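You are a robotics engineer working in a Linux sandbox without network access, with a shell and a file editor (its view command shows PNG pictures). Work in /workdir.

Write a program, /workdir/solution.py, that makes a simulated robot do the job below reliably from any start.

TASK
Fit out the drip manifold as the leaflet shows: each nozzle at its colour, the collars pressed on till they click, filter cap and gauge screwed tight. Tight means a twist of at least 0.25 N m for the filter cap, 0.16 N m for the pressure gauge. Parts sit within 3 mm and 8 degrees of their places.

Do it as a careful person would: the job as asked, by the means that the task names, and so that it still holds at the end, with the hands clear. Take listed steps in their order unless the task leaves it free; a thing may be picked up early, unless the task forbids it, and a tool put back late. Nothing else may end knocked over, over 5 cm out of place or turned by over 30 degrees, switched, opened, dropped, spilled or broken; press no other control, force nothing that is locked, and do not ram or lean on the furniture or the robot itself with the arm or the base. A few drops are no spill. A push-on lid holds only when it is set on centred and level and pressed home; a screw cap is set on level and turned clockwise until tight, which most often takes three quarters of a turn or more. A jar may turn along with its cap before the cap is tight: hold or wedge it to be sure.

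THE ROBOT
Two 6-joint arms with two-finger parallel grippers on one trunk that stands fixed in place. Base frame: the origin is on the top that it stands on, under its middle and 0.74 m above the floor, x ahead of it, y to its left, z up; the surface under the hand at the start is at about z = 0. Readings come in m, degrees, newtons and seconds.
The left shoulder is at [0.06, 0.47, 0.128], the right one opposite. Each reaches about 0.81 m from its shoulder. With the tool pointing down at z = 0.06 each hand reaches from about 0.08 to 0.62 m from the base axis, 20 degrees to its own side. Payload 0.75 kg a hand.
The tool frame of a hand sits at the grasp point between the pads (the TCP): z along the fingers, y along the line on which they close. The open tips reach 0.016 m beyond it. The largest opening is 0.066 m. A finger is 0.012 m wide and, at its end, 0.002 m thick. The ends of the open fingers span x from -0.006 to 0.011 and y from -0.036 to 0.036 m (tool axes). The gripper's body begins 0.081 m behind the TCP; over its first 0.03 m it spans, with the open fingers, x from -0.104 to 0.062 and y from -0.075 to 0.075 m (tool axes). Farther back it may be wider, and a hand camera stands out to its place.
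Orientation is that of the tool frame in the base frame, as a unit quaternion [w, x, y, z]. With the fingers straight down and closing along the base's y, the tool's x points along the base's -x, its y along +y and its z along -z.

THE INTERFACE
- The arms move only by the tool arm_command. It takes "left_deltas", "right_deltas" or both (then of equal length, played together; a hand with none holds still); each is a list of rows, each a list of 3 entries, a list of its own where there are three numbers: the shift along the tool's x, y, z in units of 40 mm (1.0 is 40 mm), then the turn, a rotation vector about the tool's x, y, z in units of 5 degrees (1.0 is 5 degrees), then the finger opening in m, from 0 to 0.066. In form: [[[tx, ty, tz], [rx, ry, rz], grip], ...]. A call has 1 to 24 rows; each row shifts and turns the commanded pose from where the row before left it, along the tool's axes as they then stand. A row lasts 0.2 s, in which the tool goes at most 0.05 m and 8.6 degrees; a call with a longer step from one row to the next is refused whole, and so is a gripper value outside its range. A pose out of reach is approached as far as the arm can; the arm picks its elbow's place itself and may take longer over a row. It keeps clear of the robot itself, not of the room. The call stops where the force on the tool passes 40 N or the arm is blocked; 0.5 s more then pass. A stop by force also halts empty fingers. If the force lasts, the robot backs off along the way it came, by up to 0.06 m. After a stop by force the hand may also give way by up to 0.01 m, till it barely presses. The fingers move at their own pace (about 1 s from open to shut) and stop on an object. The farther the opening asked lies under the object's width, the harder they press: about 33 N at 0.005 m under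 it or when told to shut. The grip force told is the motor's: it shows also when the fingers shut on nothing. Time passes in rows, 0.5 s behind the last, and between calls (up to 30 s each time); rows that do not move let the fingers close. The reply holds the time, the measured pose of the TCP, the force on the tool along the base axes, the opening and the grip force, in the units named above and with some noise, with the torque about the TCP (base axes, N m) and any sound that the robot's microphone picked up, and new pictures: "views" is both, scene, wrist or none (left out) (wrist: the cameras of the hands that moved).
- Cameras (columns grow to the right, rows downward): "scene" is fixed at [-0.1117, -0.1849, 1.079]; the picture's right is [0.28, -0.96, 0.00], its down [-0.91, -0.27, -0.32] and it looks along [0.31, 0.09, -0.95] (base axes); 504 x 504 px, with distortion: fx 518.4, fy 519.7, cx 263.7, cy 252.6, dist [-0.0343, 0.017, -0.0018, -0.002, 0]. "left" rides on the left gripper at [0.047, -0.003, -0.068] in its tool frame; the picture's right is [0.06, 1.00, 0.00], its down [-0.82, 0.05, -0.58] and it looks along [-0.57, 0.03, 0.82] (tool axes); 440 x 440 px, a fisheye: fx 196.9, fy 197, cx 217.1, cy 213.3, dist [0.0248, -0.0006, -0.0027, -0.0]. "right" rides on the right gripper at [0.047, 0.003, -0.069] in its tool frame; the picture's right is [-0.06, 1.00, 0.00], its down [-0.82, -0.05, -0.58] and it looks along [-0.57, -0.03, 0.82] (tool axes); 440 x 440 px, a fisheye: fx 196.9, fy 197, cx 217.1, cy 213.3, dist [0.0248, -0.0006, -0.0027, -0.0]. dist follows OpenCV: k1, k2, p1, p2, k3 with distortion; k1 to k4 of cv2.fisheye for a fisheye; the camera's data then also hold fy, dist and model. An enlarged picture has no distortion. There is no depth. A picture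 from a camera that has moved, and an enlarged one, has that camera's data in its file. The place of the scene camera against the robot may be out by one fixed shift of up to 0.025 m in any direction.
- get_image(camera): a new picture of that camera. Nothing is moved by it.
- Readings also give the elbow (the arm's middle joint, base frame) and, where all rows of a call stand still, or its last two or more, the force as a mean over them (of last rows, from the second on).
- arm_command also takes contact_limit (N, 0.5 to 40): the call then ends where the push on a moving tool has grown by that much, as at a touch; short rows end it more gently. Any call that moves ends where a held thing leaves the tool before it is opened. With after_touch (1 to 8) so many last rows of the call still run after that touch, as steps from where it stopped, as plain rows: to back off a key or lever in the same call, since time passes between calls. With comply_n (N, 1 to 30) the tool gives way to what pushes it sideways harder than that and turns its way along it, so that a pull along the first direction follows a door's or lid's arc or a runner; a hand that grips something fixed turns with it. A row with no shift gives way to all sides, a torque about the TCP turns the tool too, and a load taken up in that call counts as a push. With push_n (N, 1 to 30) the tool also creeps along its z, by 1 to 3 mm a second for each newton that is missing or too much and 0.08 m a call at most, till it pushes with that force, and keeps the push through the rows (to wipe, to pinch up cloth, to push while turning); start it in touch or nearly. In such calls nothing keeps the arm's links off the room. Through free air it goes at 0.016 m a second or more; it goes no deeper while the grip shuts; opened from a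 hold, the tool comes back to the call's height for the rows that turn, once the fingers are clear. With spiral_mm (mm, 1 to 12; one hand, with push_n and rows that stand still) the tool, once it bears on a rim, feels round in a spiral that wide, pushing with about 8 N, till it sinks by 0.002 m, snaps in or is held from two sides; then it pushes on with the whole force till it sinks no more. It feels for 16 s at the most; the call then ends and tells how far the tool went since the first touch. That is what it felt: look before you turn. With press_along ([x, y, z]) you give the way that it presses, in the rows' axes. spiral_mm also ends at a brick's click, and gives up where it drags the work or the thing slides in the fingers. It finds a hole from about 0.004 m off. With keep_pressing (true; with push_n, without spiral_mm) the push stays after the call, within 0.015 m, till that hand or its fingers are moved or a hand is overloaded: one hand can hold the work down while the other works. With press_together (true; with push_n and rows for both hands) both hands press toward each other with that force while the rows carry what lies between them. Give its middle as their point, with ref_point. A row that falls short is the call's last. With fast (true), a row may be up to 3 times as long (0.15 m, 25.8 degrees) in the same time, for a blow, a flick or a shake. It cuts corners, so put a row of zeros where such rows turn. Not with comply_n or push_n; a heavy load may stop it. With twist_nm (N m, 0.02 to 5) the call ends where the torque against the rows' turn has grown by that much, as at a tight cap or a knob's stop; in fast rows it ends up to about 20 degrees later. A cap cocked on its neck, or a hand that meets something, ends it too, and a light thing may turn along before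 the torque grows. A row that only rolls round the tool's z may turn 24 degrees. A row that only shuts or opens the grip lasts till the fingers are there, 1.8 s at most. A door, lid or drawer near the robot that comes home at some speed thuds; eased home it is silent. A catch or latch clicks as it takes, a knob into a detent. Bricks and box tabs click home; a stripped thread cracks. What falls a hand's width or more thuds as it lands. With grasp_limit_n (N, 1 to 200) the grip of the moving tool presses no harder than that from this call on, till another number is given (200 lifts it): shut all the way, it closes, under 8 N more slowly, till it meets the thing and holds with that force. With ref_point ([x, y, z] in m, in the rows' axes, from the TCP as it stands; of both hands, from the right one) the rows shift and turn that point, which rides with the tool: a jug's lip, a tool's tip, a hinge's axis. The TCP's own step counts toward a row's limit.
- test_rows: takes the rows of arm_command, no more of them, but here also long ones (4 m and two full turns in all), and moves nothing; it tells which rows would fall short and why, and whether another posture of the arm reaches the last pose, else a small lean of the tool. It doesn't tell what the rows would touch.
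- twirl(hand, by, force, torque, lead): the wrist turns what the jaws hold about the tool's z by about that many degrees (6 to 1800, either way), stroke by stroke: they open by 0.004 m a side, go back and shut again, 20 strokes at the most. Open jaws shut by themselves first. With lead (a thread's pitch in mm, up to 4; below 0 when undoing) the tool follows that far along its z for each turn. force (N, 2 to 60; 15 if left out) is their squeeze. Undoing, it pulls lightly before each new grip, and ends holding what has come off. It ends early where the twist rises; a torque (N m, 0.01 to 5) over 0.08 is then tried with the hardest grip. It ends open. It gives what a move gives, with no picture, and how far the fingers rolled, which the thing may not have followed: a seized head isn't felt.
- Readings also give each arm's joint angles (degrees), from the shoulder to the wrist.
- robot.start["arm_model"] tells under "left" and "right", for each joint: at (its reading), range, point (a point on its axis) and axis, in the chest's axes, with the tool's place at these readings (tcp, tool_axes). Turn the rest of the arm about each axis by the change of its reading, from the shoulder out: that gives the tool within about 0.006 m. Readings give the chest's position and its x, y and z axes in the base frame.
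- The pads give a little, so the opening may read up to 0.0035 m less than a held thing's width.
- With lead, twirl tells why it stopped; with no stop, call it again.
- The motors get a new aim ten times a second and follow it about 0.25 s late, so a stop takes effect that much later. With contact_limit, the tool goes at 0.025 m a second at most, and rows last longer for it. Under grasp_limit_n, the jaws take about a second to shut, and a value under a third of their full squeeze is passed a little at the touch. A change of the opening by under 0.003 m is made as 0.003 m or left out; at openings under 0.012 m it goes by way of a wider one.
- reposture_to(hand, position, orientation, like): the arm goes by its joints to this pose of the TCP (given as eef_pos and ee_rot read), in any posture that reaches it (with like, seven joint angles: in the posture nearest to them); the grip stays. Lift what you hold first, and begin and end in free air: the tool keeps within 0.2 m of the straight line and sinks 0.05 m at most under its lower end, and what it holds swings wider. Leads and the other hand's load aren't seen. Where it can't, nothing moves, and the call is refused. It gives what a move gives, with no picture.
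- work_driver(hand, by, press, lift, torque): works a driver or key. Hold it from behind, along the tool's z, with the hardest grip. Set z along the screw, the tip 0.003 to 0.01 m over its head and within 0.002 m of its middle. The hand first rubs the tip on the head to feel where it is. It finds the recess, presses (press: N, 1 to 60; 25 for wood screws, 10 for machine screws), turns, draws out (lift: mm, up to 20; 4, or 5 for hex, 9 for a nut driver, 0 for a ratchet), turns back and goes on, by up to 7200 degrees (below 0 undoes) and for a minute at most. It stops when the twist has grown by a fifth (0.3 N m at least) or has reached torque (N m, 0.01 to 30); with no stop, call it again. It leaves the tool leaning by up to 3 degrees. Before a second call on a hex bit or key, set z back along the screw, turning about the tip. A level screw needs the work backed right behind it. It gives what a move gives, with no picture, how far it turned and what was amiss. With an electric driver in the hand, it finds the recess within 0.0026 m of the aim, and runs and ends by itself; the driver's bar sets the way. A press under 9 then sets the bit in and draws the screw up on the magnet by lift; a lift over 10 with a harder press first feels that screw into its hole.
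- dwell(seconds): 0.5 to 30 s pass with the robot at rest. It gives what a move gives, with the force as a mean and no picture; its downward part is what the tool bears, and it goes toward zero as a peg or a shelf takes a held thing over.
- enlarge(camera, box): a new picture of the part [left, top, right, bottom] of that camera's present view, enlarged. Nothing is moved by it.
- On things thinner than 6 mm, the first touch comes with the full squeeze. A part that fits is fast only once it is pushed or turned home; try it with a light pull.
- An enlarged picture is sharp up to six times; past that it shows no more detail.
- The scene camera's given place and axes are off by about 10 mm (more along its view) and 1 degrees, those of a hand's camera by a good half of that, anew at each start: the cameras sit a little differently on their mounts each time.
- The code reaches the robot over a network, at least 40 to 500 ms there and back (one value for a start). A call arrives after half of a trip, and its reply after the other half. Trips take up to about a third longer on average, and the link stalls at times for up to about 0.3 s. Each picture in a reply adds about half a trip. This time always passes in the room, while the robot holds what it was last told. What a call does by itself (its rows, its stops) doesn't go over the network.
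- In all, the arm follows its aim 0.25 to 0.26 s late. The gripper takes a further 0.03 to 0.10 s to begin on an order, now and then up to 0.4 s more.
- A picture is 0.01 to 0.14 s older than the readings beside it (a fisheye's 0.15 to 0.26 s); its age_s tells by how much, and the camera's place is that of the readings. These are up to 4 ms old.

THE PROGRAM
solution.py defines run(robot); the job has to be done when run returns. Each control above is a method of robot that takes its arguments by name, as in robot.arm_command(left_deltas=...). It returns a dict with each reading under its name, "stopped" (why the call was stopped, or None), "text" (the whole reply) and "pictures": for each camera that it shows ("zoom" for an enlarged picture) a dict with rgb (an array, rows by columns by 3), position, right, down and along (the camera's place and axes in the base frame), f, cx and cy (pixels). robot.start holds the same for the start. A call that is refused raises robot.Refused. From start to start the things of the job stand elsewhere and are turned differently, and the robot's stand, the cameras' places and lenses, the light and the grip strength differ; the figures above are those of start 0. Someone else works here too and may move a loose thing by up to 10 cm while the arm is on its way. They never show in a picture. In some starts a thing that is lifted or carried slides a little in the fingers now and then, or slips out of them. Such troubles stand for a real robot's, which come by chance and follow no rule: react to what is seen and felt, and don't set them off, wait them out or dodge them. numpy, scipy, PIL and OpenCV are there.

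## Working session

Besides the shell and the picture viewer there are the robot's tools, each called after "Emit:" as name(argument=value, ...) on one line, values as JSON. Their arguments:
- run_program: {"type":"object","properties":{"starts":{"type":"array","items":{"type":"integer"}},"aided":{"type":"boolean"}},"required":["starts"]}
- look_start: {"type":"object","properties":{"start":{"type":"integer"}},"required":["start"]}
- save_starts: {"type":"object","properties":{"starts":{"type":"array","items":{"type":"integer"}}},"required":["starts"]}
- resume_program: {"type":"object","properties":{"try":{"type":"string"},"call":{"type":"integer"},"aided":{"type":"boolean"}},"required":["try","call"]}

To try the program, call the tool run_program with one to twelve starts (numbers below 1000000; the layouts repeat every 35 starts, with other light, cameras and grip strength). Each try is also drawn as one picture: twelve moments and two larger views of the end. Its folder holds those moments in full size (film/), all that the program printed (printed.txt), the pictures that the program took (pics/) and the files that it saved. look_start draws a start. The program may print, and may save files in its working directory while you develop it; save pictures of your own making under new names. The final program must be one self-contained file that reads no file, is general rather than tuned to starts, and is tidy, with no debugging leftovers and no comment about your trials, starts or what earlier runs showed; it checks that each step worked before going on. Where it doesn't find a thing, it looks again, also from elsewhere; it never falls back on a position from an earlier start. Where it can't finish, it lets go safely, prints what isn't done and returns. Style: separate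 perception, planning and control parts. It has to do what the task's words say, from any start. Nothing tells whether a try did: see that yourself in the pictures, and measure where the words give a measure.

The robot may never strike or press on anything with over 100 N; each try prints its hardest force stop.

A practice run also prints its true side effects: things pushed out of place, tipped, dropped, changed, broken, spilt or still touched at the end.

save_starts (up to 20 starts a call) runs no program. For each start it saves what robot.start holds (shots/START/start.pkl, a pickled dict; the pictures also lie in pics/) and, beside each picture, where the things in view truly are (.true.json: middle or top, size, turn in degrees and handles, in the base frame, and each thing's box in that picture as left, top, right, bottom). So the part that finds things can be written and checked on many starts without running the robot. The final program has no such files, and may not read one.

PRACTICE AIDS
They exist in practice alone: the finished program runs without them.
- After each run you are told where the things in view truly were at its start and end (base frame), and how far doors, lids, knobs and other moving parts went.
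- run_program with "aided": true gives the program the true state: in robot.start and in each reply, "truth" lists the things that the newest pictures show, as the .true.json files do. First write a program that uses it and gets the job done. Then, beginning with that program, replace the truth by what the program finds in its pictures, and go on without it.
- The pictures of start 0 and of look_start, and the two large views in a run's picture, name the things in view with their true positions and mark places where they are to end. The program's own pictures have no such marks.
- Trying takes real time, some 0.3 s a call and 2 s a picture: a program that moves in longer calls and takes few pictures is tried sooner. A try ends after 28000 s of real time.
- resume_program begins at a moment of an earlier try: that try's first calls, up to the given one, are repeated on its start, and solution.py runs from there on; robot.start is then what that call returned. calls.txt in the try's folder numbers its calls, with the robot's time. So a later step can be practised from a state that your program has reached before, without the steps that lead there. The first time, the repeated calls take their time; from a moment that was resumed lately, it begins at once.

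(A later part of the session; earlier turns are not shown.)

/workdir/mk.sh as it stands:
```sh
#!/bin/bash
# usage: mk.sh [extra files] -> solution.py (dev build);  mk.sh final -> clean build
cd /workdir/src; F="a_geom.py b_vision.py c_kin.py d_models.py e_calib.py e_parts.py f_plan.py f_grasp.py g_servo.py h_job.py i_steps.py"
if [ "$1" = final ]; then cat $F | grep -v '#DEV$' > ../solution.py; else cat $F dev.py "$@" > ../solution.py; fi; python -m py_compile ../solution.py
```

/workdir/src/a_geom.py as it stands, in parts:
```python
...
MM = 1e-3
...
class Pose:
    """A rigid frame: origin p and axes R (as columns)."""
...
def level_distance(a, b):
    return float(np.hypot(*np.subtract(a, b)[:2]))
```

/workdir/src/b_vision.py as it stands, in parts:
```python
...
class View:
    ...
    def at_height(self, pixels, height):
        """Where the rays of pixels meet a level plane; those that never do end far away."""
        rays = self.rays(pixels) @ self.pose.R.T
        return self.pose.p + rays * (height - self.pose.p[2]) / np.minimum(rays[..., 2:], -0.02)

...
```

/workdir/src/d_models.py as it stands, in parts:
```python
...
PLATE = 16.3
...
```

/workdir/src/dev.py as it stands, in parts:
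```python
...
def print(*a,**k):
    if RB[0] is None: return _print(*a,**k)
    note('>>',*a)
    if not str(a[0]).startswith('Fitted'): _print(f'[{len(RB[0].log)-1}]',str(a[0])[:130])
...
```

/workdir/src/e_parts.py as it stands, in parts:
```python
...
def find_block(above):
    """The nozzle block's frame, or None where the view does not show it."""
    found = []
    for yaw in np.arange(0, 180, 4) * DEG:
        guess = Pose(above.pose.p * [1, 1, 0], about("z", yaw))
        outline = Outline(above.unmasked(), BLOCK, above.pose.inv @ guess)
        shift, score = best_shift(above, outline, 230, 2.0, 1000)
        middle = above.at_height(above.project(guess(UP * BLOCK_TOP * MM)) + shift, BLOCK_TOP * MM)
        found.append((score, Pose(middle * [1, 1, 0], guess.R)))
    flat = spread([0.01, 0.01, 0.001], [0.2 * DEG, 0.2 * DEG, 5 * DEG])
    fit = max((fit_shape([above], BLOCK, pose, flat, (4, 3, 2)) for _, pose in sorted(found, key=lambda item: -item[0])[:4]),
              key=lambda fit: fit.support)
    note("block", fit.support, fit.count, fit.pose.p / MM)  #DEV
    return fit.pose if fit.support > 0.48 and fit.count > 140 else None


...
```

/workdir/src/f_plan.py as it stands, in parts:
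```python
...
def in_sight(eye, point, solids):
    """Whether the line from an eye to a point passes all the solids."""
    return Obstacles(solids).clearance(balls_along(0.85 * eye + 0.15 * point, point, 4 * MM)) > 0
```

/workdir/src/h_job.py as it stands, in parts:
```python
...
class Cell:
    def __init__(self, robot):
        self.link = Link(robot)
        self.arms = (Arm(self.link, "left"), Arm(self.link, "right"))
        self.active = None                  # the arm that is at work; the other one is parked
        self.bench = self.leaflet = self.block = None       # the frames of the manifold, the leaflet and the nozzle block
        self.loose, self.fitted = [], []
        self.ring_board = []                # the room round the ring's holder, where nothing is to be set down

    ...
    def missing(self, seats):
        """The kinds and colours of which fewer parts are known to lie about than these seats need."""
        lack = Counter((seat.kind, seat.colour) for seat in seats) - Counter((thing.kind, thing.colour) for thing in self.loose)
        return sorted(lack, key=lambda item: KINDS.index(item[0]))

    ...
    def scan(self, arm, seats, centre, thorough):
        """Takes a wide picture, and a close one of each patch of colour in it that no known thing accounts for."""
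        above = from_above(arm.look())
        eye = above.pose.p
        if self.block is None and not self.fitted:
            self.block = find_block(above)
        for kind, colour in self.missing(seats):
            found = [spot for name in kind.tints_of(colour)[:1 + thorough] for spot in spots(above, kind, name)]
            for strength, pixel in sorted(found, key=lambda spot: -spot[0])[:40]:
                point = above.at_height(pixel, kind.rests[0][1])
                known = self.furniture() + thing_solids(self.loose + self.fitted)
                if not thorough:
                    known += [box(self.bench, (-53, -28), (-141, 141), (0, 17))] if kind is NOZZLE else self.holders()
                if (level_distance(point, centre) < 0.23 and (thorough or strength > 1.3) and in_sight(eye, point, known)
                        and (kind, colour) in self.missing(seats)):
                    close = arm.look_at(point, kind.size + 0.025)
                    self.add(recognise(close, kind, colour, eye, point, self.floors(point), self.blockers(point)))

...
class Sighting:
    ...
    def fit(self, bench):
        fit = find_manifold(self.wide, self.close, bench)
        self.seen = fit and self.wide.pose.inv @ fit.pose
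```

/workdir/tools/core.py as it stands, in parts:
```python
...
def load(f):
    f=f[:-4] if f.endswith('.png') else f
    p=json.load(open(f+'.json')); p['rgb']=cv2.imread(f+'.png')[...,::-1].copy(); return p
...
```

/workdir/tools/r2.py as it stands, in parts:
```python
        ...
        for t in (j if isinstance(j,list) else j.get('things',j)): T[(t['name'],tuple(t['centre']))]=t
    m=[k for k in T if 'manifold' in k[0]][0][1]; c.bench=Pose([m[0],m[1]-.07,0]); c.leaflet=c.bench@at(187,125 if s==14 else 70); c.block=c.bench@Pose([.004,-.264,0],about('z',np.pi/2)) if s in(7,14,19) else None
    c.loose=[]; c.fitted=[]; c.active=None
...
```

```bash
cd /workdir && python - <<'E'
s=open('src/h_job.py').read()
s=s.replace('''        if self.block is None and not self.fitted:
            self.block = find_block(above)
''','''        if not self.fitted:
            block = find_block(above)
            if block.support > self.block_support:
                self.block, self.block_support = block.pose, block.support
''')
s=s.replace('''        self.loose, self.fitted = [], []
''','''        self.block_support = 0.48           # what a fit has to beat to be taken for the block
        self.loose, self.fitted = [], []
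''')
s=s.replace('''                if (level_distance(point, centre) < 0.23 and (thorough or strength > 1.3) and in_sight(eye, point, known)
                        and (kind, colour) in self.missing(seats)):''','''                if (level_distance(point, centre) < 0.23 and (thorough or strength > 1.3) and (kind, colour) in self.missing(seats)
                        and in_sight(eye, above.at_height(pixel, min(point[2], PLATE * MM)), known)):''')
open('src/h_job.py','w').write(s)
s=open('src/e_parts.py').read()
s=s.replace('''    """The nozzle block's frame, or None where the view does not show it."""''','''    """The best fit of the nozzle block to a view from above."""''')
s=s.replace('''    return fit.pose if fit.support > 0.48 and fit.count > 140 else None''','''    fit.support *= min(1, fit.count / 180)
    return fit''')
open('src/e_parts.py','w').write(s)
s=open('tools/r2.py').read()
s=s.replace("m=[k for k in T if 'manifold' in k[0]][0][1]; c.bench=Pose([m[0],m[1]-.07,0])","c.bench=Pose([.26,-.142,0] if s in(11,16) else [.312,-.091,0])")
open('tools/r2.py','w').write(s)
E
cd tools; (python r2.py 0 1 2 3 4 5 6 7 8 9 > /tmp/a.txt 2>&1 & python r2.py 10 11 12 13 14 15 16 17 18 19 > /tmp/b.txt 2>&1; wait; cat /tmp/a.txt /tmp/b.txt)
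```

```text
0 scrL-0 rinL-0 capL-0 gauL-0 nozR-0 nozR-0 nozR-0 nozR-12 nozR-0 nozR-0 colR12 colR-0 colR-0 colR-0 colR-0 colR-0
1 scrL-0 rinL-0 capL-0 gauL-48T62RELAY gauL-0 nozR-0 nozR-12 nozR-0 nozR-0 nozR60T102c9 nozR-60T102c8 colR12 colR-0 colR-0 colR-12 colR-0 colR-0
2 scrL-0 rinL-0 capL-0 gauL-0 nozR-0 nozR-0 nozR-12 nozR-0 nozR-0 nozR-0 colR-0 colR-0 colR-0 colR-0 colR-0 colR-0
3 scrL-0 rinL-0 capL-0 gauL-0 nozR-0 nozR-0 nozR-24 nozR-12 nozR-0 nozR-60T102c9 colR-0 colR-0 colR-0 colR-0 colR-0 colR-0
4 scrL-0 rinL-0 capL-0 gauL-0 nozR-0 nozR-12 nozR-12 nozR-24 nozR-0 nozR-12 colR-0 colR-0 colR-0 colR-12 colR-0 colR-0
5 scrL-0 rinL-0 capL-0 gauL-0 nozR-0 nozR-0 nozR-12 nozR-0 nozR-12 nozR-0 colR-0 colR-0 colR-0 colR-0 colR-0 colR-0
6 scrL-0 rinL-0 capL-0 gauL-0 nozR-0 nozR-0 nozR-12 nozR-0 nozR-0 nozR-0 colR-0 colR-0 colR-0 colR-0 colR-0 colR-0
7 scrL-0 rinL-0 capL-0 gauL-0 nozR-0 nozR-12 nozR-0 nozR-0 nozR-0 nozR-60T68c6 colR-0 colR-0 colR-0 colR-0 colR-0 colR-0
8 scrL-0 rinL-0 capL-0 gauL-0 nozR-0 nozR-12 nozR-0 nozR-12 nozR-0 nozR-72T102c9 colL-0 colR-0 colR-0 colR-0 colR-0 colR-0
9 scrL-0 rinL-0 capL-0 gauL-0 nozR-0 nozR-0 nozR-12 nozR-0 nozR-24 nozR-0 colL-0 colR-0 colR-0 colR-0 colR-0 colR-0
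10 scrL-0 rinL-0 capL-0 gauL-0 nozR-0 nozR-0 nozR-12 nozR-12 nozR-60T102c9 nozR-60T102c9 colR-0 colR-0 colR-0 colR-0 colR-0 colR-0
11 scrL-0 rinL-0 capL-0 gauL-0 nozR-0 nozR-0 nozR-0 nozR-0 nozR-0 nozR-0 colR-0 colR-0 colR-0 colR-0 colR-0 colR-0
12 scrL-0 rinL-0 capL-0 gauL-0 nozR-0 nozR-12 nozR-0 nozR-0 nozR-0 nozR-0 colR-0 colR-0 colR-12 colR-0 colR-0 colR-0
13 scrL-0 rinL-0 capL-0 gauL-0 nozR-0 nozR-0 nozR-0 nozR-12 nozR-0 nozR-72T64c7 colR-0 colR-0 colR-0 colR-0 colR-0 colR-0
14 scrL-0 rinL-0 capL-0 gauL-0 nozR-12 nozR-0 nozR-12 nozR-0 nozR-60T67c8 FAIL(list index out of range) colR12 colR-0 colR-0 colR-0 colR-0 colR-0
15 scrL-0 rinL-0 capL-0 gauL-0 nozR-0 nozR-12 nozR-12 nozR-0 nozR-12 nozR60T102c9 colL-0 colR-0 colR-0 colR-0 colR-0 colR-0
16 scrL-0 rinL-0 capL-0 gauL-0 nozR-0 nozR-0 nozR-0 nozR-0 nozR-0 nozR-0 colR-0 colR-0 colR-0 colR-0 colR-0 colR-0
17 scrL-0 rinL-0 capL-0 gauL-0 nozR-0 nozR-0 nozR-0 nozR-0 nozR-12 nozR-0 colR-0 colR-0 colR-0 colR-0 colR-0 colR-0
18 scrL-0 rinL-0 capL-0 gauL-0 nozR-0 nozR-0 nozR-0 nozR-0 nozR60T102c9 nozR72T102c9 colR12 colR-0 colR-0 colR-0 colR-0 colR-0
19 scrL-0 rinL-0 capL-0 gauL-0 nozR-0 nozR-0 nozR-12 nozR-0 nozR-24 nozR-48T67c7 colR12 colR-0 colR-0 colR-0 colR-0 colR-0
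```

```bash
cd /workdir && ./mk.sh
```

```text
(no output)
```

Emit:
run_program(starts=[2,3], aided=true)

```text
start 2: the program ran to its end; ended at 1110 s after 580 calls; force stops 0; side effects: none; picture: runs/022_start2/film.png
truly, at the start (base frame, m): green nozzle middle [0.171, -0.278, 0.026], turned -87.0 degrees; red nozzle middle [0.207, -0.213, 0.026], turned -108.0 degrees; red nozzle middle [0.338, -0.266, 0.026], turned 66.0 degrees; yellow nozzle middle [0.246, -0.393, 0.026], turned 50.0 degrees; green nozzle middle [0.352, -0.374, 0.029], turned -85.0 degrees; yellow nozzle middle [0.356, -0.416, 0.029], turned -85.0 degrees; filter screen middle [0.176, 0.025, 0.031], turned -156.0 degrees; sealing ring middle [0.443, 0.33, 0.019], turned -88.0 degrees; lock collar middle [0.414, -0.085, 0.008], turned -179.0 degrees; lock collar middle [0.435, -0.156, 0.008], turned 170.0 degrees; lock collar middle [0.402, -0.213, 0.008], turned -32.0 degrees; lock collar middle [0.46, -0.228, 0.008], turned 119.0 degrees; lock collar middle [0.501, -0.34, 0.008], turned 97.0 degrees; lock collar middle [0.368, -0.474, 0.008], turned 87.0 degrees; filter cap middle [0.223, 0.344, 0.024], turned 173.0 degrees; pressure gauge middle [0.446, 0.178, 0.017], turned -171.0 degrees
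truly, at the end (base frame, m): green nozzle middle [0.31, 0.025, 0.087], turned 124.0 degrees; red nozzle middle [0.31, -0.021, 0.087], turned -108.0 degrees; red nozzle middle [0.31, -0.067, 0.087], turned 66.0 degrees; yellow nozzle middle [0.31, -0.205, 0.087], turned 79.0 degrees; green nozzle middle [0.31, -0.16, 0.087], turned -56.0 degrees; yellow nozzle middle [0.31, -0.113, 0.087], turned -44.0 degrees; filter screen middle [0.31, 0.165, 0.085], turned -135.0 degrees; sealing ring middle [0.311, 0.164, 0.078], turned -119.0 degrees; lock collar middle [0.31, 0.025, 0.073], turned -142.0 degrees; lock collar middle [0.31, -0.021, 0.073], turned -167.0 degrees; lock collar middle [0.31, -0.067, 0.073], turned -8.0 degrees; lock collar middle [0.31, -0.113, 0.073], turned 143.0 degrees; lock collar middle [0.31, -0.159, 0.073], turned 131.0 degrees; lock collar middle [0.31, -0.205, 0.073], turned 139.0 degrees; filter cap middle [0.31, 0.165, 0.104], turned 161.0 degrees; pressure gauge middle [0.31, 0.088, 0.083], turned 123.0 degrees
[361] Trying again: the nozzle has left the fingers
[365] Trying again: stopped in row 5 (right hand): the arm was blocked (upper arm on something outside); the commanded pose is now the m
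[580] The manifold is fitted out.

start 3: the program ran to its end; ended at 1155 s after 570 calls; force stops 0; side effects: none; picture: runs/022_start3/film.png
truly, at the start (base frame, m): green nozzle middle [0.239, -0.397, 0.026], turned 11.0 degrees; red nozzle middle [0.322, -0.302, 0.029], turned -98.0 degrees; red nozzle middle [0.371, -0.309, 0.029], turned -98.0 degrees; yellow nozzle middle [0.188, -0.354, 0.026], turned -129.0 degrees; green nozzle middle [0.432, -0.379, 0.008], turned -99.0 degrees; yellow nozzle middle [0.394, -0.475, 0.026], turned -47.0 degrees; filter screen middle [0.231, 0.333, 0.031], turned -173.0 degrees; sealing ring middle [0.369, 0.378, 0.019], turned -68.0 degrees; lock collar middle [0.396, -0.083, 0.008], turned -2.0 degrees; lock collar middle [0.417, -0.132, 0.008], turned -84.0 degrees; lock collar middle [0.421, -0.219, 0.008], turned 88.0 degrees; lock collar middle [0.487, -0.285, 0.008], turned -111.0 degrees; lock collar middle [0.435, -0.271, 0.008], turned 93.0 degrees; lock collar middle [0.507, -0.353, 0.008], turned -34.0 degrees; filter cap middle [0.132, 0.322, 0.024], turned 9.0 degrees; pressure gauge middle [0.405, 0.154, 0.017], turned 7.0 degrees
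truly, at the end (base frame, m): green nozzle middle [0.31, 0.025, 0.087], turned -158.0 degrees; red nozzle middle [0.31, -0.021, 0.087], turned -72.0 degrees; red nozzle middle [0.31, -0.067, 0.087], turned -68.0 degrees; yellow nozzle middle [0.31, -0.113, 0.087], turned -114.0 degrees; green nozzle middle [0.31, -0.159, 0.087], turned 79.0 degrees; yellow nozzle middle [0.31, -0.205, 0.087], turned 3.0 degrees; filter screen middle [0.31, 0.165, 0.085], turned 179.0 degrees; sealing ring middle [0.309, 0.165, 0.078], turned -91.0 degrees; lock collar middle [0.31, 0.025, 0.073], turned 14.0 degrees; lock collar middle [0.31, -0.021, 0.073], turned -62.0 degrees; lock collar middle [0.31, -0.067, 0.073], turned 109.0 degrees; lock collar middle [0.31, -0.159, 0.073], turned -82.0 degrees; lock collar middle [0.31, -0.113, 0.073], turned 123.0 degrees; lock collar middle [0.31, -0.205, 0.073], turned 8.0 degrees; filter cap middle [0.31, 0.165, 0.104], turned 29.0 degrees; pressure gauge middle [0.31, 0.088, 0.083], turned 30.0 degrees
[570] The manifold is fitted out.
```

```bash
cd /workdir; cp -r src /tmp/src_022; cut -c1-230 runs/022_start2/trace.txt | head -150
```

```text
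[59] calibrated [318.75 -85.92   0.  ] 18 1.29 [0.84, 0.85]
[59] leaflet 0.79 1582 [189.31  69.17   0.19]
[61] block 0.23 200 [331.71 -60.89   0.03]
[62] recognise sealing ring 0.29 194 0.20 [ 331.07 -271.63   30.39] 19.84
[63] recognise sealing ring 0.10 194 0.10 [ 210.41 -229.18    2.19] 0.03
[64] recognise filter screen 0.76 182 0.44 [181.58  25.5   29.95] 0.62
[65] recognise nozzle 0.81 154 0.94 [ 179.92 -276.77   25.96] 0.40
[66] recognise nozzle 0.79 157 0.96 [ 214.53 -211.29   25.64] 0.44
[67] recognise nozzle 0.81 155 0.95 [ 344.92 -262.41   26.3 ] 0.12
[68] recognise lock collar 0.33 125 0.61 [ 288.13 -324.41   13.92] 95.26
[70] block 0.35 183 [ 337.71 -374.01    0.22]
[71] recognise nozzle 0.90 154 0.94 [ 361.94 -370.6    29.24] 0.36
[72] recognise lock collar 0.74 137 0.95 [ 410.21 -208.23    8.28] 0.41
[73] recognise lock collar 0.77 138 0.88 [421.08 -80.73   7.75] 0.35
[74] recognise lock collar 0.89 148 0.91 [ 510.68 -334.46    8.47] 0.13
[75] recognise lock collar 0.79 137 0.98 [ 468.09 -222.3     8.36] 0.20
[76] recognise lock collar 0.87 96 1.00 [ 442.53 -150.99    7.79] 0.01
[77] recognise lock collar 0.36 140 0.97 [ 369.25 -316.68   15.37] 94.17
[78] recognise lock collar 0.40 141 0.62 [ 376.77 -345.75   14.52] 93.29
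[80] block 0.47 145 [ 340.01 -368.73    0.17]
[81] recognise nozzle 0.76 122 0.95 [ 367.37 -409.58   28.39] 0.10
[82] recognise lock collar 0.87 139 0.98 [ 380.66 -467.47    9.54] 0.34
[85] block 0.49 135 [ 340.62 -372.7     0.09]
[86] recognise nozzle 0.64 170 0.99 [ 261.01 -388.83   27.33] 0.38
[88] block 0.29 187 [350.92 265.88  -0.24]
[89] recognise filter cap 0.98 66 0.80 [226.2  340.38  23.18] 0.54
[92] block 0.17 200 [418.39 150.91   0.04]
[93] recognise sealing ring 0.69 196 0.98 [447.44 335.78  17.57] 0.12
[94] recognise pressure gauge 0.81 150 0.74 [451.39 183.06  16.5 ] 0.24
[94] survey 16 missing [] grrygy block False leaflet True
[94] == filter screen left [181.58  25.5   29.95] 0.62 lean 0.00
[96] recognise filter screen 0.76 194 0.53 [183.17  28.45  30.9 ] 0.04
[100] pick miss [-0.86  0.03 -0.33] [ 74.  24.  87.  -0.  68. 134.]
[102] gap 29.70 12.6
[105] held 0.87 149 [ 0.13 -0.29  1.38  0.5   0.46 -0.  ]
[105] bench 0.82 244 [-1.03  1.26  0.18]
[118] sink 39.2(1.5,-1) 36.1(0.4,-1) 33.8(0.9,-0) 30.6(1.1,-2) 24.2(1.4,-1) 17.9(1.1,-0) 12.4(1.1,0) 6.2(1.1,-2) 0.4(1.0,-2)
[121] on seat 0.74 133 [ 0.61 -1.21 -1.71 -1.09  0.4   0.  ]
[121] >> Fitted: filter screen
[121] == sealing ring left [447.44 335.78  17.57] 0.12 lean 0.00
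[123] recognise sealing ring 0.61 163 1.00 [448.17 335.04  17.61] 0.07
[127] pick miss [ 0.69  0.24 -0.1 ] [ 17.  22.  98.   0.  60. 127.]
[129] gap 3.90 10.5
[132] held 0.66 118 [ 0.24 -0.17 -0.   -0.18 -0.13 -0.  ]
[132] bench 0.85 200 [-0.01  0.06 -0.07]
[139] sink 13.7(0.8,0) 8.7(2.0,-1) 4.7(1.3,-1) 0.8(1.3,-0) -1.1(0.6,0)
[142] on seat 0.70 98 [ 1.17 -0.08 -1.41 -0.26 -0.15  0.  ]
[142] >> Fitted: sealing ring
[142] == filter cap left [226.2  340.38  23.18] 0.54 lean 0.00
[144] recognise filter cap 0.82 124 0.80 [228.29 346.88  23.15] 0.15
[148] pick miss [0.62 0.2  0.77] [ 37. -15. 145.  -0.  50. 126.]
[150] gap 52.60 16.2
[153] held 0.82 91 [ 0.08  0.16  0.16  0.07  0.06 -0.  ]
[153] bench 0.75 107 [-0.26  0.29 -0.01]
[160] sink 6.6(2.8,-2) 2.2(1.3,1) -0.6(0.7,3)
[161] press 4 [-0.7  3.4 12.7] [316.78 168.13  88.69]
[163] stroke 278.25 [ 0.17 -0.06  0.07] [ 1.3 -1.4 -8.4] [  1.71   0.16 110.1 ]
[169] stroke 575.97 [ 0.04 -0.05  0.04] [ 3.5 -2.6 -2.8] [  0.88   0.14 107.08]
[179] stroke 872.32 [ 0.   -0.05  0.03] [ 1.5 -2.   0.1] [  0.16   0.3  106.17]
[185] !! None stopped in row 12 (left hand): the torque grew by the amount asked; the commanded pose is now the measured one
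[185] stroke 1099.14 [-0.14 -0.33 -0.11] [-2.4  6.9 -0.3] [  7.14   8.43 104.02]
[197] tighten [0.06 0.11 0.34 0.51]
[200] on seat 0.86 106 [ 0.13 -0.15 -0.6  -0.36  0.18  0.  ]
[200] >> Fitted: filter cap
[200] == pressure gauge left [451.39 183.06  16.5 ] 0.24 lean 0.00
[202] recognise pressure gauge 0.66 154 0.84 [452.49 182.37  17.02] 0.20
[206] pick miss [ 0.85  0.13 -1.15] [ 36.  32.  80.   0.  68. 138.]
[208] gap 40.90 15.6
[211] held 0.76 113 [ 0.29  0.14  0.57 -0.03 -0.1   0.  ]
[211] bench 0.67 82 [-0.41 -0.15  0.34]
[222] sink 11.3(0.7,0) 8.3(1.5,0) 3.7(1.4,1) -0.6(0.9,-2)
[223] press 4 [0.3 0.  9.5] [317.53  92.02  70.3 ]
[225] stroke 290.70 [-0.27  0.23  0.06] [ 0.6 -1.9 -1.6] [ 0.21  0.35 91.98]
[233] stroke 591.04 [-0.14  0.05  0.06] [ 1.7 -1.5 -0.9] [ 0.73  0.22 90.29]
[240] stroke 890.73 [-0.12  0.05  0.06] [-1.2  1.2  0.2] [ 0.69  0.1  88.03]
[248] !! None stopped in row 13 (left hand): the torque grew by the amount asked; the commanded pose is now the measured one
[248] stroke 1133.50 [ 0.17  0.04 -0.19] [ 0.1 -1.4  1.3] [-0.08 -0.62 88.14]
[256] tighten [0.03 0.19 0.25 0.3 ]
[259] on seat 0.65 154 [ 0.07  0.34 -0.46  0.38  0.08 -0.  ]
[259] >> Fitted: pressure gauge
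[259] == red nozzle at outlet 2 right [ 214.53 -211.29   25.64] 0.44 lean 0.00
[262] recognise nozzle 0.74 152 0.95 [ 217.2  -210.16   25.19] 0.24
[267] pick miss [0.47 0.19 1.11] [ 59.   3. 126.   0.  51.  -1.]
[269] gap 10.60 27.6
[272] held 0.81 103 [ 0.33 -0.18  0.49 -0.3   0.58 -0.  ]
[272] bench 0.70 374 [-0.3   0.91 -0.66]
[281] sink 15.0(0.4,0) 10.8(0.3,1) 7.5(0.6,3) 0.4(0.7,2)
[284] on seat 0.72 150 [-0.17 -0.47  0.11  0.26  0.18  0.  ]
[284] >> Fitted: red nozzle at outlet 2
[284] == red nozzle at outlet 3 right [ 344.92 -262.41   26.3 ] 0.12 lean 0.00
[286] recognise nozzle 0.79 152 0.97 [ 349.18 -261.47   26.58] 0.36
[291] pick miss [0.77 0.34 1.04] [ 37.  11. 115.  -0.  54. -53.]
[293] gap 10.60 26.9
[296] held 0.80 100 [ 0.04 -0.06  0.73 -0.59  0.28 -0.  ]
[296] bench 0.66 322 [-0.93 -0.41 -0.43]
[304] sink 14.3(0.3,0) 11.2(0.6,1) 8.9(0.6,0) 7.1(0.7,-0) 3.6(0.8,-2) 0.7(0.7,-2)
[307] on seat 0.80 150 [ 0.11  0.    0.03  0.03  0.48 -0.  ]
[307] >> Fitted: red nozzle at outlet 3
[307] == green nozzle at outlet 1 right [ 179.92 -276.77   25.96] 0.40 lean 12.00
[309] recognise nozzle 0.97 159 0.98 [ 182.52 -275.96   25.97] 0.16
[312] pick miss [ 0.21 -0.15 -0.54] [ 58.  -1. 133.  -0.  60.  -1.]
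[314] gap 10.60 26.6
[318] held 0.79 97 [ 0.25 -0.13  0.86 -0.25  0.34 -0.05]
[318] bench 0.62 249 [-0.29 -1.18  0.16]
[323] sink 10.8(0.7,-3) 7.6(1.1,1) 1.0(1.2,1) -1.5(1.2,-1)
[326] on seat 0.81 138 [-0.13 -0.2  -0.92 -0.44  0.   -0.  ]
[326] >> Fitted: green nozzle at outlet 1
[326] == green nozzle at outlet 5 right [ 361.94 -370.6    29.24] 0.36 lean 0.00
[328] recognise nozzle 0.74 154 0.99 [ 365.93 -370.     30.02] 0.44
[332] pick miss [ 0.93 -0.34  1.21] [ 18.   4. 124.   0.  52. 138.]
[334] gap 10.60 26.8
[337] held 0.85 103 [ 1.5  -0.27  0.43 -0.11  0.04 -0.  ]
[337] bench 0.70 268 [ 1.   -0.86  0.32]
[350] sink 16.1(2.0,2) 12.1(1.3,1) 7.8(1.3,1) 4.8(1.5,-0) 0.8(1.2,1) 0.2(0.9,1)
[353] on seat 0.76 136 [ 0.5  -0.12 -0.32 -0.4  -0.22 -0.  ]
[353] >> Fitted: green nozzle at outlet 5
[353] == yellow nozzle at outlet 4 right [ 261.01 -388.83   27.33] 0.38 lean 0.00
[355] recognise nozzle 0.79 152 1.00 [ 260.36 -391.17   27.18] 0.55
[358] pick miss [ 0.32 -0.76 -0.2 ] [ 21. -13. 145.   0.  49. 121.]
[360] gap 10.60 27.2
[361] >> Trying again: the nozzle has left the fingers
[365] !! None stopped in row 5 (right hand): the arm was blocked (upper arm on something outside); the commanded pose is now
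[365] >> Trying again: stopped in row 5 (right hand): the arm was blocked (upper arm on something outside); the commanded pose is now the measured one
[366] == yellow nozzle at outlet 4 right [ 367.37 -409.58   28.39] 0.10 lean 0.00
[368] recognise nozzle 0.73 153 0.97 [ 370.54 -411.37   30.48] 0.38
[372] pick miss [-0.07 -0.13 -0.04] [ 10.   3. 125.  -0.  52. 120.]
[374] gap 10.60 27.0
[377] held 0.81 104 [ 1.23 -0.12  0.51 -0.42  0.2   0.  ]
[377] bench 0.68 320 [ 0.83 -0.78  0.12]
[386] sink 16.0(0.5,0) 12.2(0.7,0) 10.1(1.5,1) 7.5(1.3,2) 3.7(1.3,0) 1.5(1.6,1) -0.3(1.2,0)
[389] on seat 0.81 150 [-0.12  0.23  0.04 -0.43 -0.21  0.  ]
[389] >> Fitted: yellow nozzle at outlet 4
[392] recognise nozzle 0.89 149 1.00 [ 259.05 -388.44   26.77] 0.20
[392] == yellow nozzle at outlet 6 right [ 259.05 -388.44   26.77] 0.20 lean 0.00
[394] recognise nozzle 0.76 151 0.99 [ 260.68 -389.47   27.17] 0.39
[397] pick miss [-1.07 -0.18  0.06] [ 22. -12. 144.  -0.  49.  52.]
[399] gap 10.60 27.2
[402] held 0.73 106 [ 0.8  -0.3   0.39  0.1  -0.26 -0.  ]
[402] bench 0.70 279 [ 1.35 -0.    0.41]
[411] sink 15.7(0.3,1) 10.7(0.4,0) 7.0(1.0,1) 2.5(0.9,1) -0.1(0.6,4)
[414] on seat 0.73 150 [ 0.09 -0.    0.03  0.03 -0.3  -0.  ]
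[414] >> Fitted: yellow nozzle at outlet 6
[414] == lock collar at outlet 1 right [421.08 -80.73   7.75] 0.35 lean 12.00
[416] recognise lock collar 0.87 147 0.83 [423.96 -80.07   8.01] 0.32
[421] pick miss [-0.21 -0.49 -0.12] [50. 36. 77. -9. 58. 44.]
[423] gap 28.80 27.2
[426] held 0.78 111 [ 0.58 -0.22  0.73 -0.14 -0.39  0.03]
[426] bench 0.57 219 [-1.16 -0.1  -0.32]
[433] sink 28.7(0.6,-1) 24.0(0.5,-1) 14.9(0.5,-1) 7.5(0.4,0) -1.0(0.5,1)
[434] press 16 [-0.6 -0.5 16.9] [317.52  28.98  65.02]
```

View /workdir/runs/022_start2/film.png

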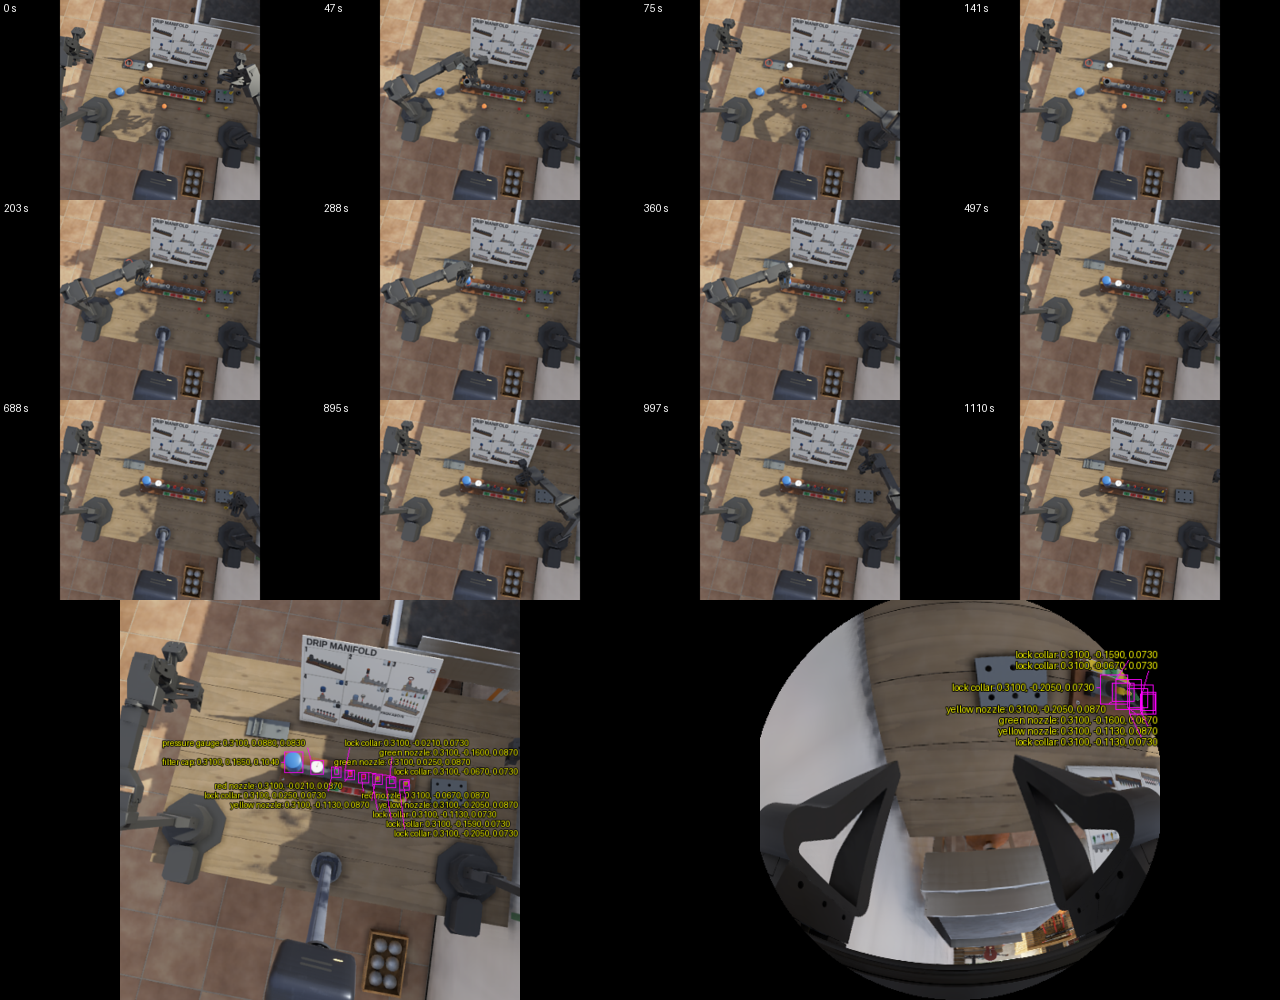

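```bash
cd /workdir && cut -c1-200 runs/022_start2/trace.txt | sed -n '150,400p' | grep -v "recognise\|pick miss\|gap \|Fitted" | head -60; cd tools; cat > r3.py <<'E'
import pickle,sys
L=pickle.load(open(f'/workdir/runs/{sys.argv[1]}/log.pkl','rb')); h=sys.argv[2]
for i in range(int(sys.argv[3]),int(sys.argv[4])+1):
    n,k,d=L[i]
    if h+'_eef_pos' in d: print(i,n,len(k.get(h+'_deltas',[])),d['clock'],d[h+'_eef_pos'],d[h+'_joint angles'],d[h+'_elbow'],d[h+'_wrist_force'],d[h+'_finger_gap'],d[h+'_gripper_force'],[x for x in d if 'leant' in x or 'hardest' in x],d.get('hardest press of base, trunk or arm so far',''))
    else: print(i,n)
E
python r3.py 022_start2 right 358 366
```

```text
[434] press 16 [-0.6 -0.5 16.9] [317.52  28.98  65.02]
[436] !! snap None
[436] press 26 [-1.7 -2.6 23.6] [317.66  28.46  60.94]
[440] on seat 0.85 110 [ 0.18  0.09 -0.21  0.44  0.01 -0.  ]
[440] == lock collar at outlet 2 right [ 442.53 -150.99    7.79] 0.01 lean 0.00
[450] held 0.83 116 [ 0.16 -0.25 -0.17 -0.49 -0.45 -0.  ]
[450] bench 0.41 260 [-0.44 -0.09 -0.47]
[462] sink 36.3(0.7,-0) 32.7(0.6,2) 28.0(0.8,-0) 21.9(0.8,1) 15.2(0.9,2) 8.6(0.3,1) 2.1(0.4,1) -0.2(0.2,2)
[463] !! snap None
[463] press 16 [ 0.8  0.8 16.2] [317.81 -17.43  64.54]
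[467] on seat 0.74 104 [ 0.09  0.89 -0.03  0.61  0.18 -0.  ]
[467] == lock collar at outlet 3 right [ 410.21 -208.23    8.28] 0.41 lean 0.00
[477] held 0.82 115 [ 0.19 -0.26  0.18  0.13 -0.43  0.  ]
[477] bench 0.52 267 [-0.38  0.   -0.32]
[492] sink 33.6(0.4,-1) 30.8(0.4,-0) 27.3(1.0,-2) 24.5(0.3,-1) 18.0(0.9,-1) 10.8(0.5,0) 5.4(0.3,-0) 1.6(0.7,-1) -0.1(0.4,-1)
[493] press 16 [ 0.3  0.9 15.3] [318.49 -62.86  65.71]
[494] !! snap None
[497] on seat 0.72 113 [-0.87 -0.81  0.15  0.41  0.45  0.  ]
[497] == lock collar at outlet 4 right [ 468.09 -222.3     8.36] 0.20 lean 0.00
[508] held 0.75 114 [ 0.14 -0.19 -0.05 -0.4  -0.56 -0.  ]
[508] bench 0.42 237 [-0.65 -0.34  0.24]
[517] sink 34.7(1.0,-0) 29.6(0.3,-1) 24.2(0.9,0) 16.2(1.1,-0) 8.9(0.7,-0) 3.6(0.3,-0) -0.1(0.3,-0)
[518] !! snap None
[518] press 16 [-0.8 -1.8 13.2] [ 319.39 -109.33   65.39]
[522] on seat 0.79 110 [-0.1   0.17 -0.13  0.26  0.34  0.  ]
[522] == lock collar at outlet 5 right [ 510.68 -334.46    8.47] 0.13 lean 0.00
[532] held 0.79 116 [ 0.09 -0.28 -0.4  -0.14 -0.59 -0.  ]
[532] bench 0.56 246 [-0.15 -0.07  0.85]
[548] sink 32.8(2.0,1) 29.0(1.2,-1) 25.4(1.5,-0) 23.1(0.2,1) 15.8(0.3,0) 8.5(1.2,1) 2.7(0.4,0) -0.6(0.4,-0)
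[549] !! snap None
[549] press 16 [ 0.9  1.7 15.6] [ 319.95 -154.95   65.23]
[553] on seat 0.83 113 [-0.23  0.16 -0.45  0.43  0.37  0.  ]
[553] == lock collar at outlet 6 right [ 380.66 -467.47    9.54] 0.34 lean 0.00
[564] held 0.79 116 [ 0.48 -0.22 -0.02 -0.3  -0.83 -0.  ]
[564] bench 0.55 237 [0.03 0.6  1.1 ]
[574] sink 32.3(0.2,-1) 28.4(0.6,0) 24.5(0.8,0) 20.3(0.3,0) 12.4(0.2,0) 5.7(0.3,-1) 0.3(0.8,-0)
[575] !! snap None
[575] press 16 [-2.6 -2.6 14.6] [ 320.84 -200.64   65.02]
[579] on seat 0.74 114 [-0.26 -0.36 -0.09  0.18  0.67 -0.  ]
[580] >> The manifold is fitted out.
[580] cpu 70.13
358 arm_command 7 676.2 [0.2482, -0.4064, 0.0354] [21.6, -13.4, 0.0, 145.0, -3.7, 52.6, 118.9] [0.0491, -0.474, 0.4341] [1.7, 0.2, -0.6] 0.0256 0.0 [] 
359 arm_command 2 677.5 [0.2481, -0.4064, 0.0354] [21.7, -13.4, 0.0, 145.0, -3.8, 52.6, 119.2] [0.0491, -0.474, 0.4341] [1.2, 0.9, 0.0] 0.0106 27.0 [] 
360 arm_command 2 678.5 [0.2481, -0.4064, 0.0354] [21.7, -13.4, 0.0, 145.0, -3.8, 52.6, 119.2] [0.0491, -0.474, 0.4341] [1.3, 0.2, 0.7] 0.0106 27.2 [] 
361 arm_command 11 681.3 [0.2487, -0.4064, 0.0653] [22.0, -18.0, 0.0, 142.0, -3.8, 60.1, 119.1] [0.0258, -0.484, 0.4323] [1.4, 1.3, 1.0] 0.0045 27.0 [] 
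362 dwell 0 683.9 [0.2487, -0.4064, 0.0653] [22.0, -18.1, 0.0, 142.0, -3.8, 60.1, 119.1] [0.0258, -0.484, 0.4323] [0.6, 0.0, 0.2] 0.0045 26.8 [] 
363 arm_command 2 685.3 [0.2487, -0.4063, 0.0656] [22.0, -18.1, 0.0, 142.0, -3.9, 60.1, 119.2] [0.0258, -0.484, 0.4323] [-1.3, -0.5, 0.1] 0.0135 0.1 [] 
364 arm_command 11 688.0 [0.2495, -0.4062, 0.0961] [22.3, -21.6, 0.0, 138.1, -3.9, 67.5, 119.0] [0.009, -0.4909, 0.429] [0.7, 0.2, 0.1] 0.0135 0.1 [] 
365 arm_command 12 689.5 [0.2425, -0.4204, 0.1098] [15.3, -25.6, 0.0, 138.2, 0.0, 70.9, 116.8] [-0.0128, -0.49, 0.424] [-0.3, -0.5, 1.3] 0.066 0.0 ['the right upper arm leant on something, up to 35 N'] 
366 arm_command 11 692.3 [0.2432, -0.4206, 0.132] [15.4, -25.8, 0.0, 133.9, -0.3, 77.2, 117.1] [-0.0142, -0.4899, 0.424] [5.3, 0.4, -3.5] 0.066 0.0 ['the right upper arm leant on something, up to 27 N'] 
```

```bash
cd /workdir && grep -n "block\|survey\|calibrated\|tighten\|stroke" runs/022_start3/trace.txt | cut -c1-150; grep -A12 "== sealing\|== .*nozzle.* 10[0-9]\.[0-9]* lean" runs/022_start3/trace.txt | cut -c1-200; cat runs/022_start3/calls.txt | tail -3; ls -la --time-style=full-iso runs/022_start*/trace.txt
```

```text
1:[59] calibrated [308.95 -93.95   0.  ] 18 1.76 [0.82, 0.86]
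3:[61] block 0.49 74 [ 336.21 -350.94   -0.  ]
8:[67] block 0.45 200 [ 337.83 -349.68    0.28]
18:[78] block 0.48 194 [ 338.29 -351.3     0.13]
20:[81] block 0.45 159 [ 336.83 -349.36    0.06]
22:[85] block 0.23 200 [181.64 123.32  -0.04]
25:[90] block 0.31 200 [424.28 -49.91   0.16]
27:[93] block 0.35 200 [261.7  529.67   0.11]
29:[96] block 0.20 200 [367.43 446.95  -0.08]
31:[97] survey 16 missing [] grrygy block False leaflet True
58:[166] stroke 279.85 [ 0.24 -0.07  0.04] [ 1.8 -1.1 -6.1] [  1.     0.44 121.19]
59:[174] stroke 579.49 [-0.02  0.    0.02] [ 2.1 -2.9 -1.4] [  1.49   0.42 120.46]
60:[185] stroke 877.83 [-0.02 -0.02  0.06] [ 2.1 -1.4 -2.5] [  1.26   0.58 116.76]
62:[191] stroke 1088.89 [ 0.    0.04 -0.04] [-1.3  3.3  6.3] [  1.73   2.71 114.35]
63:[201] tighten [0.01 0.07 0.33 0.54]
74:[227] stroke 256.23 [ 0.21 -0.07  0.01] [ 2.2 -3.2 -5.6] [ 1.24  0.16 90.51]
75:[233] stroke 554.17 [ 0.17 -0.06  0.  ] [ 1.  -2.6  0.3] [ 1.05  0.25 88.31]
76:[239] stroke 853.22 [ 0.09 -0.04  0.06] [ 0.4 -1.3 -0.1] [ 0.76  0.46 84.42]
78:[245] stroke 1080.99 [-0.01  0.   -0.25] [-0.2 -0.7  0.6] [-0.33 -0.15 86.18]
79:[256] tighten [0.09 0.3 ]
[122] == sealing ring left [373.12 372.07  19.26] 0.09 lean 0.00
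[124] recognise sealing ring 0.64 144 0.89 [373.43 373.25  19.14] 0.23
[128] pick miss [-0.25  0.35 -0.76] [ 14.   9. 118.   0.  53. 124.]
[130] gap 5.50 11.3
[133] held 0.63 106 [ 0.18  0.65  2.32 -3.19 -1.16 -0.04]
[133] bench 0.82 115 [ 0.37 -0.21  0.55]
[142] sink 11.2(0.5,0) 6.9(0.3,-0) 3.7(0.1,0) -0.4(0.6,0)
[145] on seat 0.71 93 [-0.35  0.36  1.45 -0.72 -0.39  0.01]
[145] >> Fitted: sealing ring
[145] == filter cap left [135.21 317.04  23.52] 0.09 lean 0.00
[147] recognise filter cap 0.90 119 0.73 [135.84 320.66  23.84] 0.15
[150] pick miss [ 0.25 -0.28 -9.09] [ 63. -26. 151.  -0.  54. 125.]
[152] gap 52.50 18.2
--
[360] == green nozzle at outlet 5 right [ 429.16 -383.71    8.56] 102.81 lean 60.00
[363] recognise nozzle 0.74 177 0.74 [ 429.6  -382.37    7.5 ] 102.74
[367] pick miss [-0.83 -0.35  0.86] [  8.  44.  73.  11. 104.  13.]
[369] gap 10.60 23.6
[373] held 0.60 151 [ 0.29 -0.76  2.12  0.2  -0.43 -0.34]
[373] bench 0.61 706 [-0.14  0.22  0.42]
[381] sink 17.4(1.3,1) 14.3(0.4,1) 10.9(1.4,0) 6.4(1.8,1) 0.6(2.0,6)
[384] on seat 0.74 154 [-0.44  0.54 -0.06 -0.39  0.46 -0.01]
[384] >> Fitted: green nozzle at outlet 5
[384] == lock collar at outlet 1 right [395.43 -88.65   7.28] 0.17 lean 0.00
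[387] recognise lock collar 0.84 145 0.89 [395.16 -87.58   7.76] 0.26
[391] pick miss [0.72 1.36 2.37] [49. 38. 73.  0. 69. -1.]
[393] gap 29.00 22.8
568 1150.4 s arm_command
569 1150.5 s enlarge
570 1154.9 s arm_command
-rw-r--r-- 1 agent agent 12426 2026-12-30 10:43:53.523776799 +0000 runs/022_start2/trace.txt
-rw-r--r-- 1 agent agent 11924 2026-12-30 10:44:32.122432181 +0000 runs/022_start3/trace.txt
```

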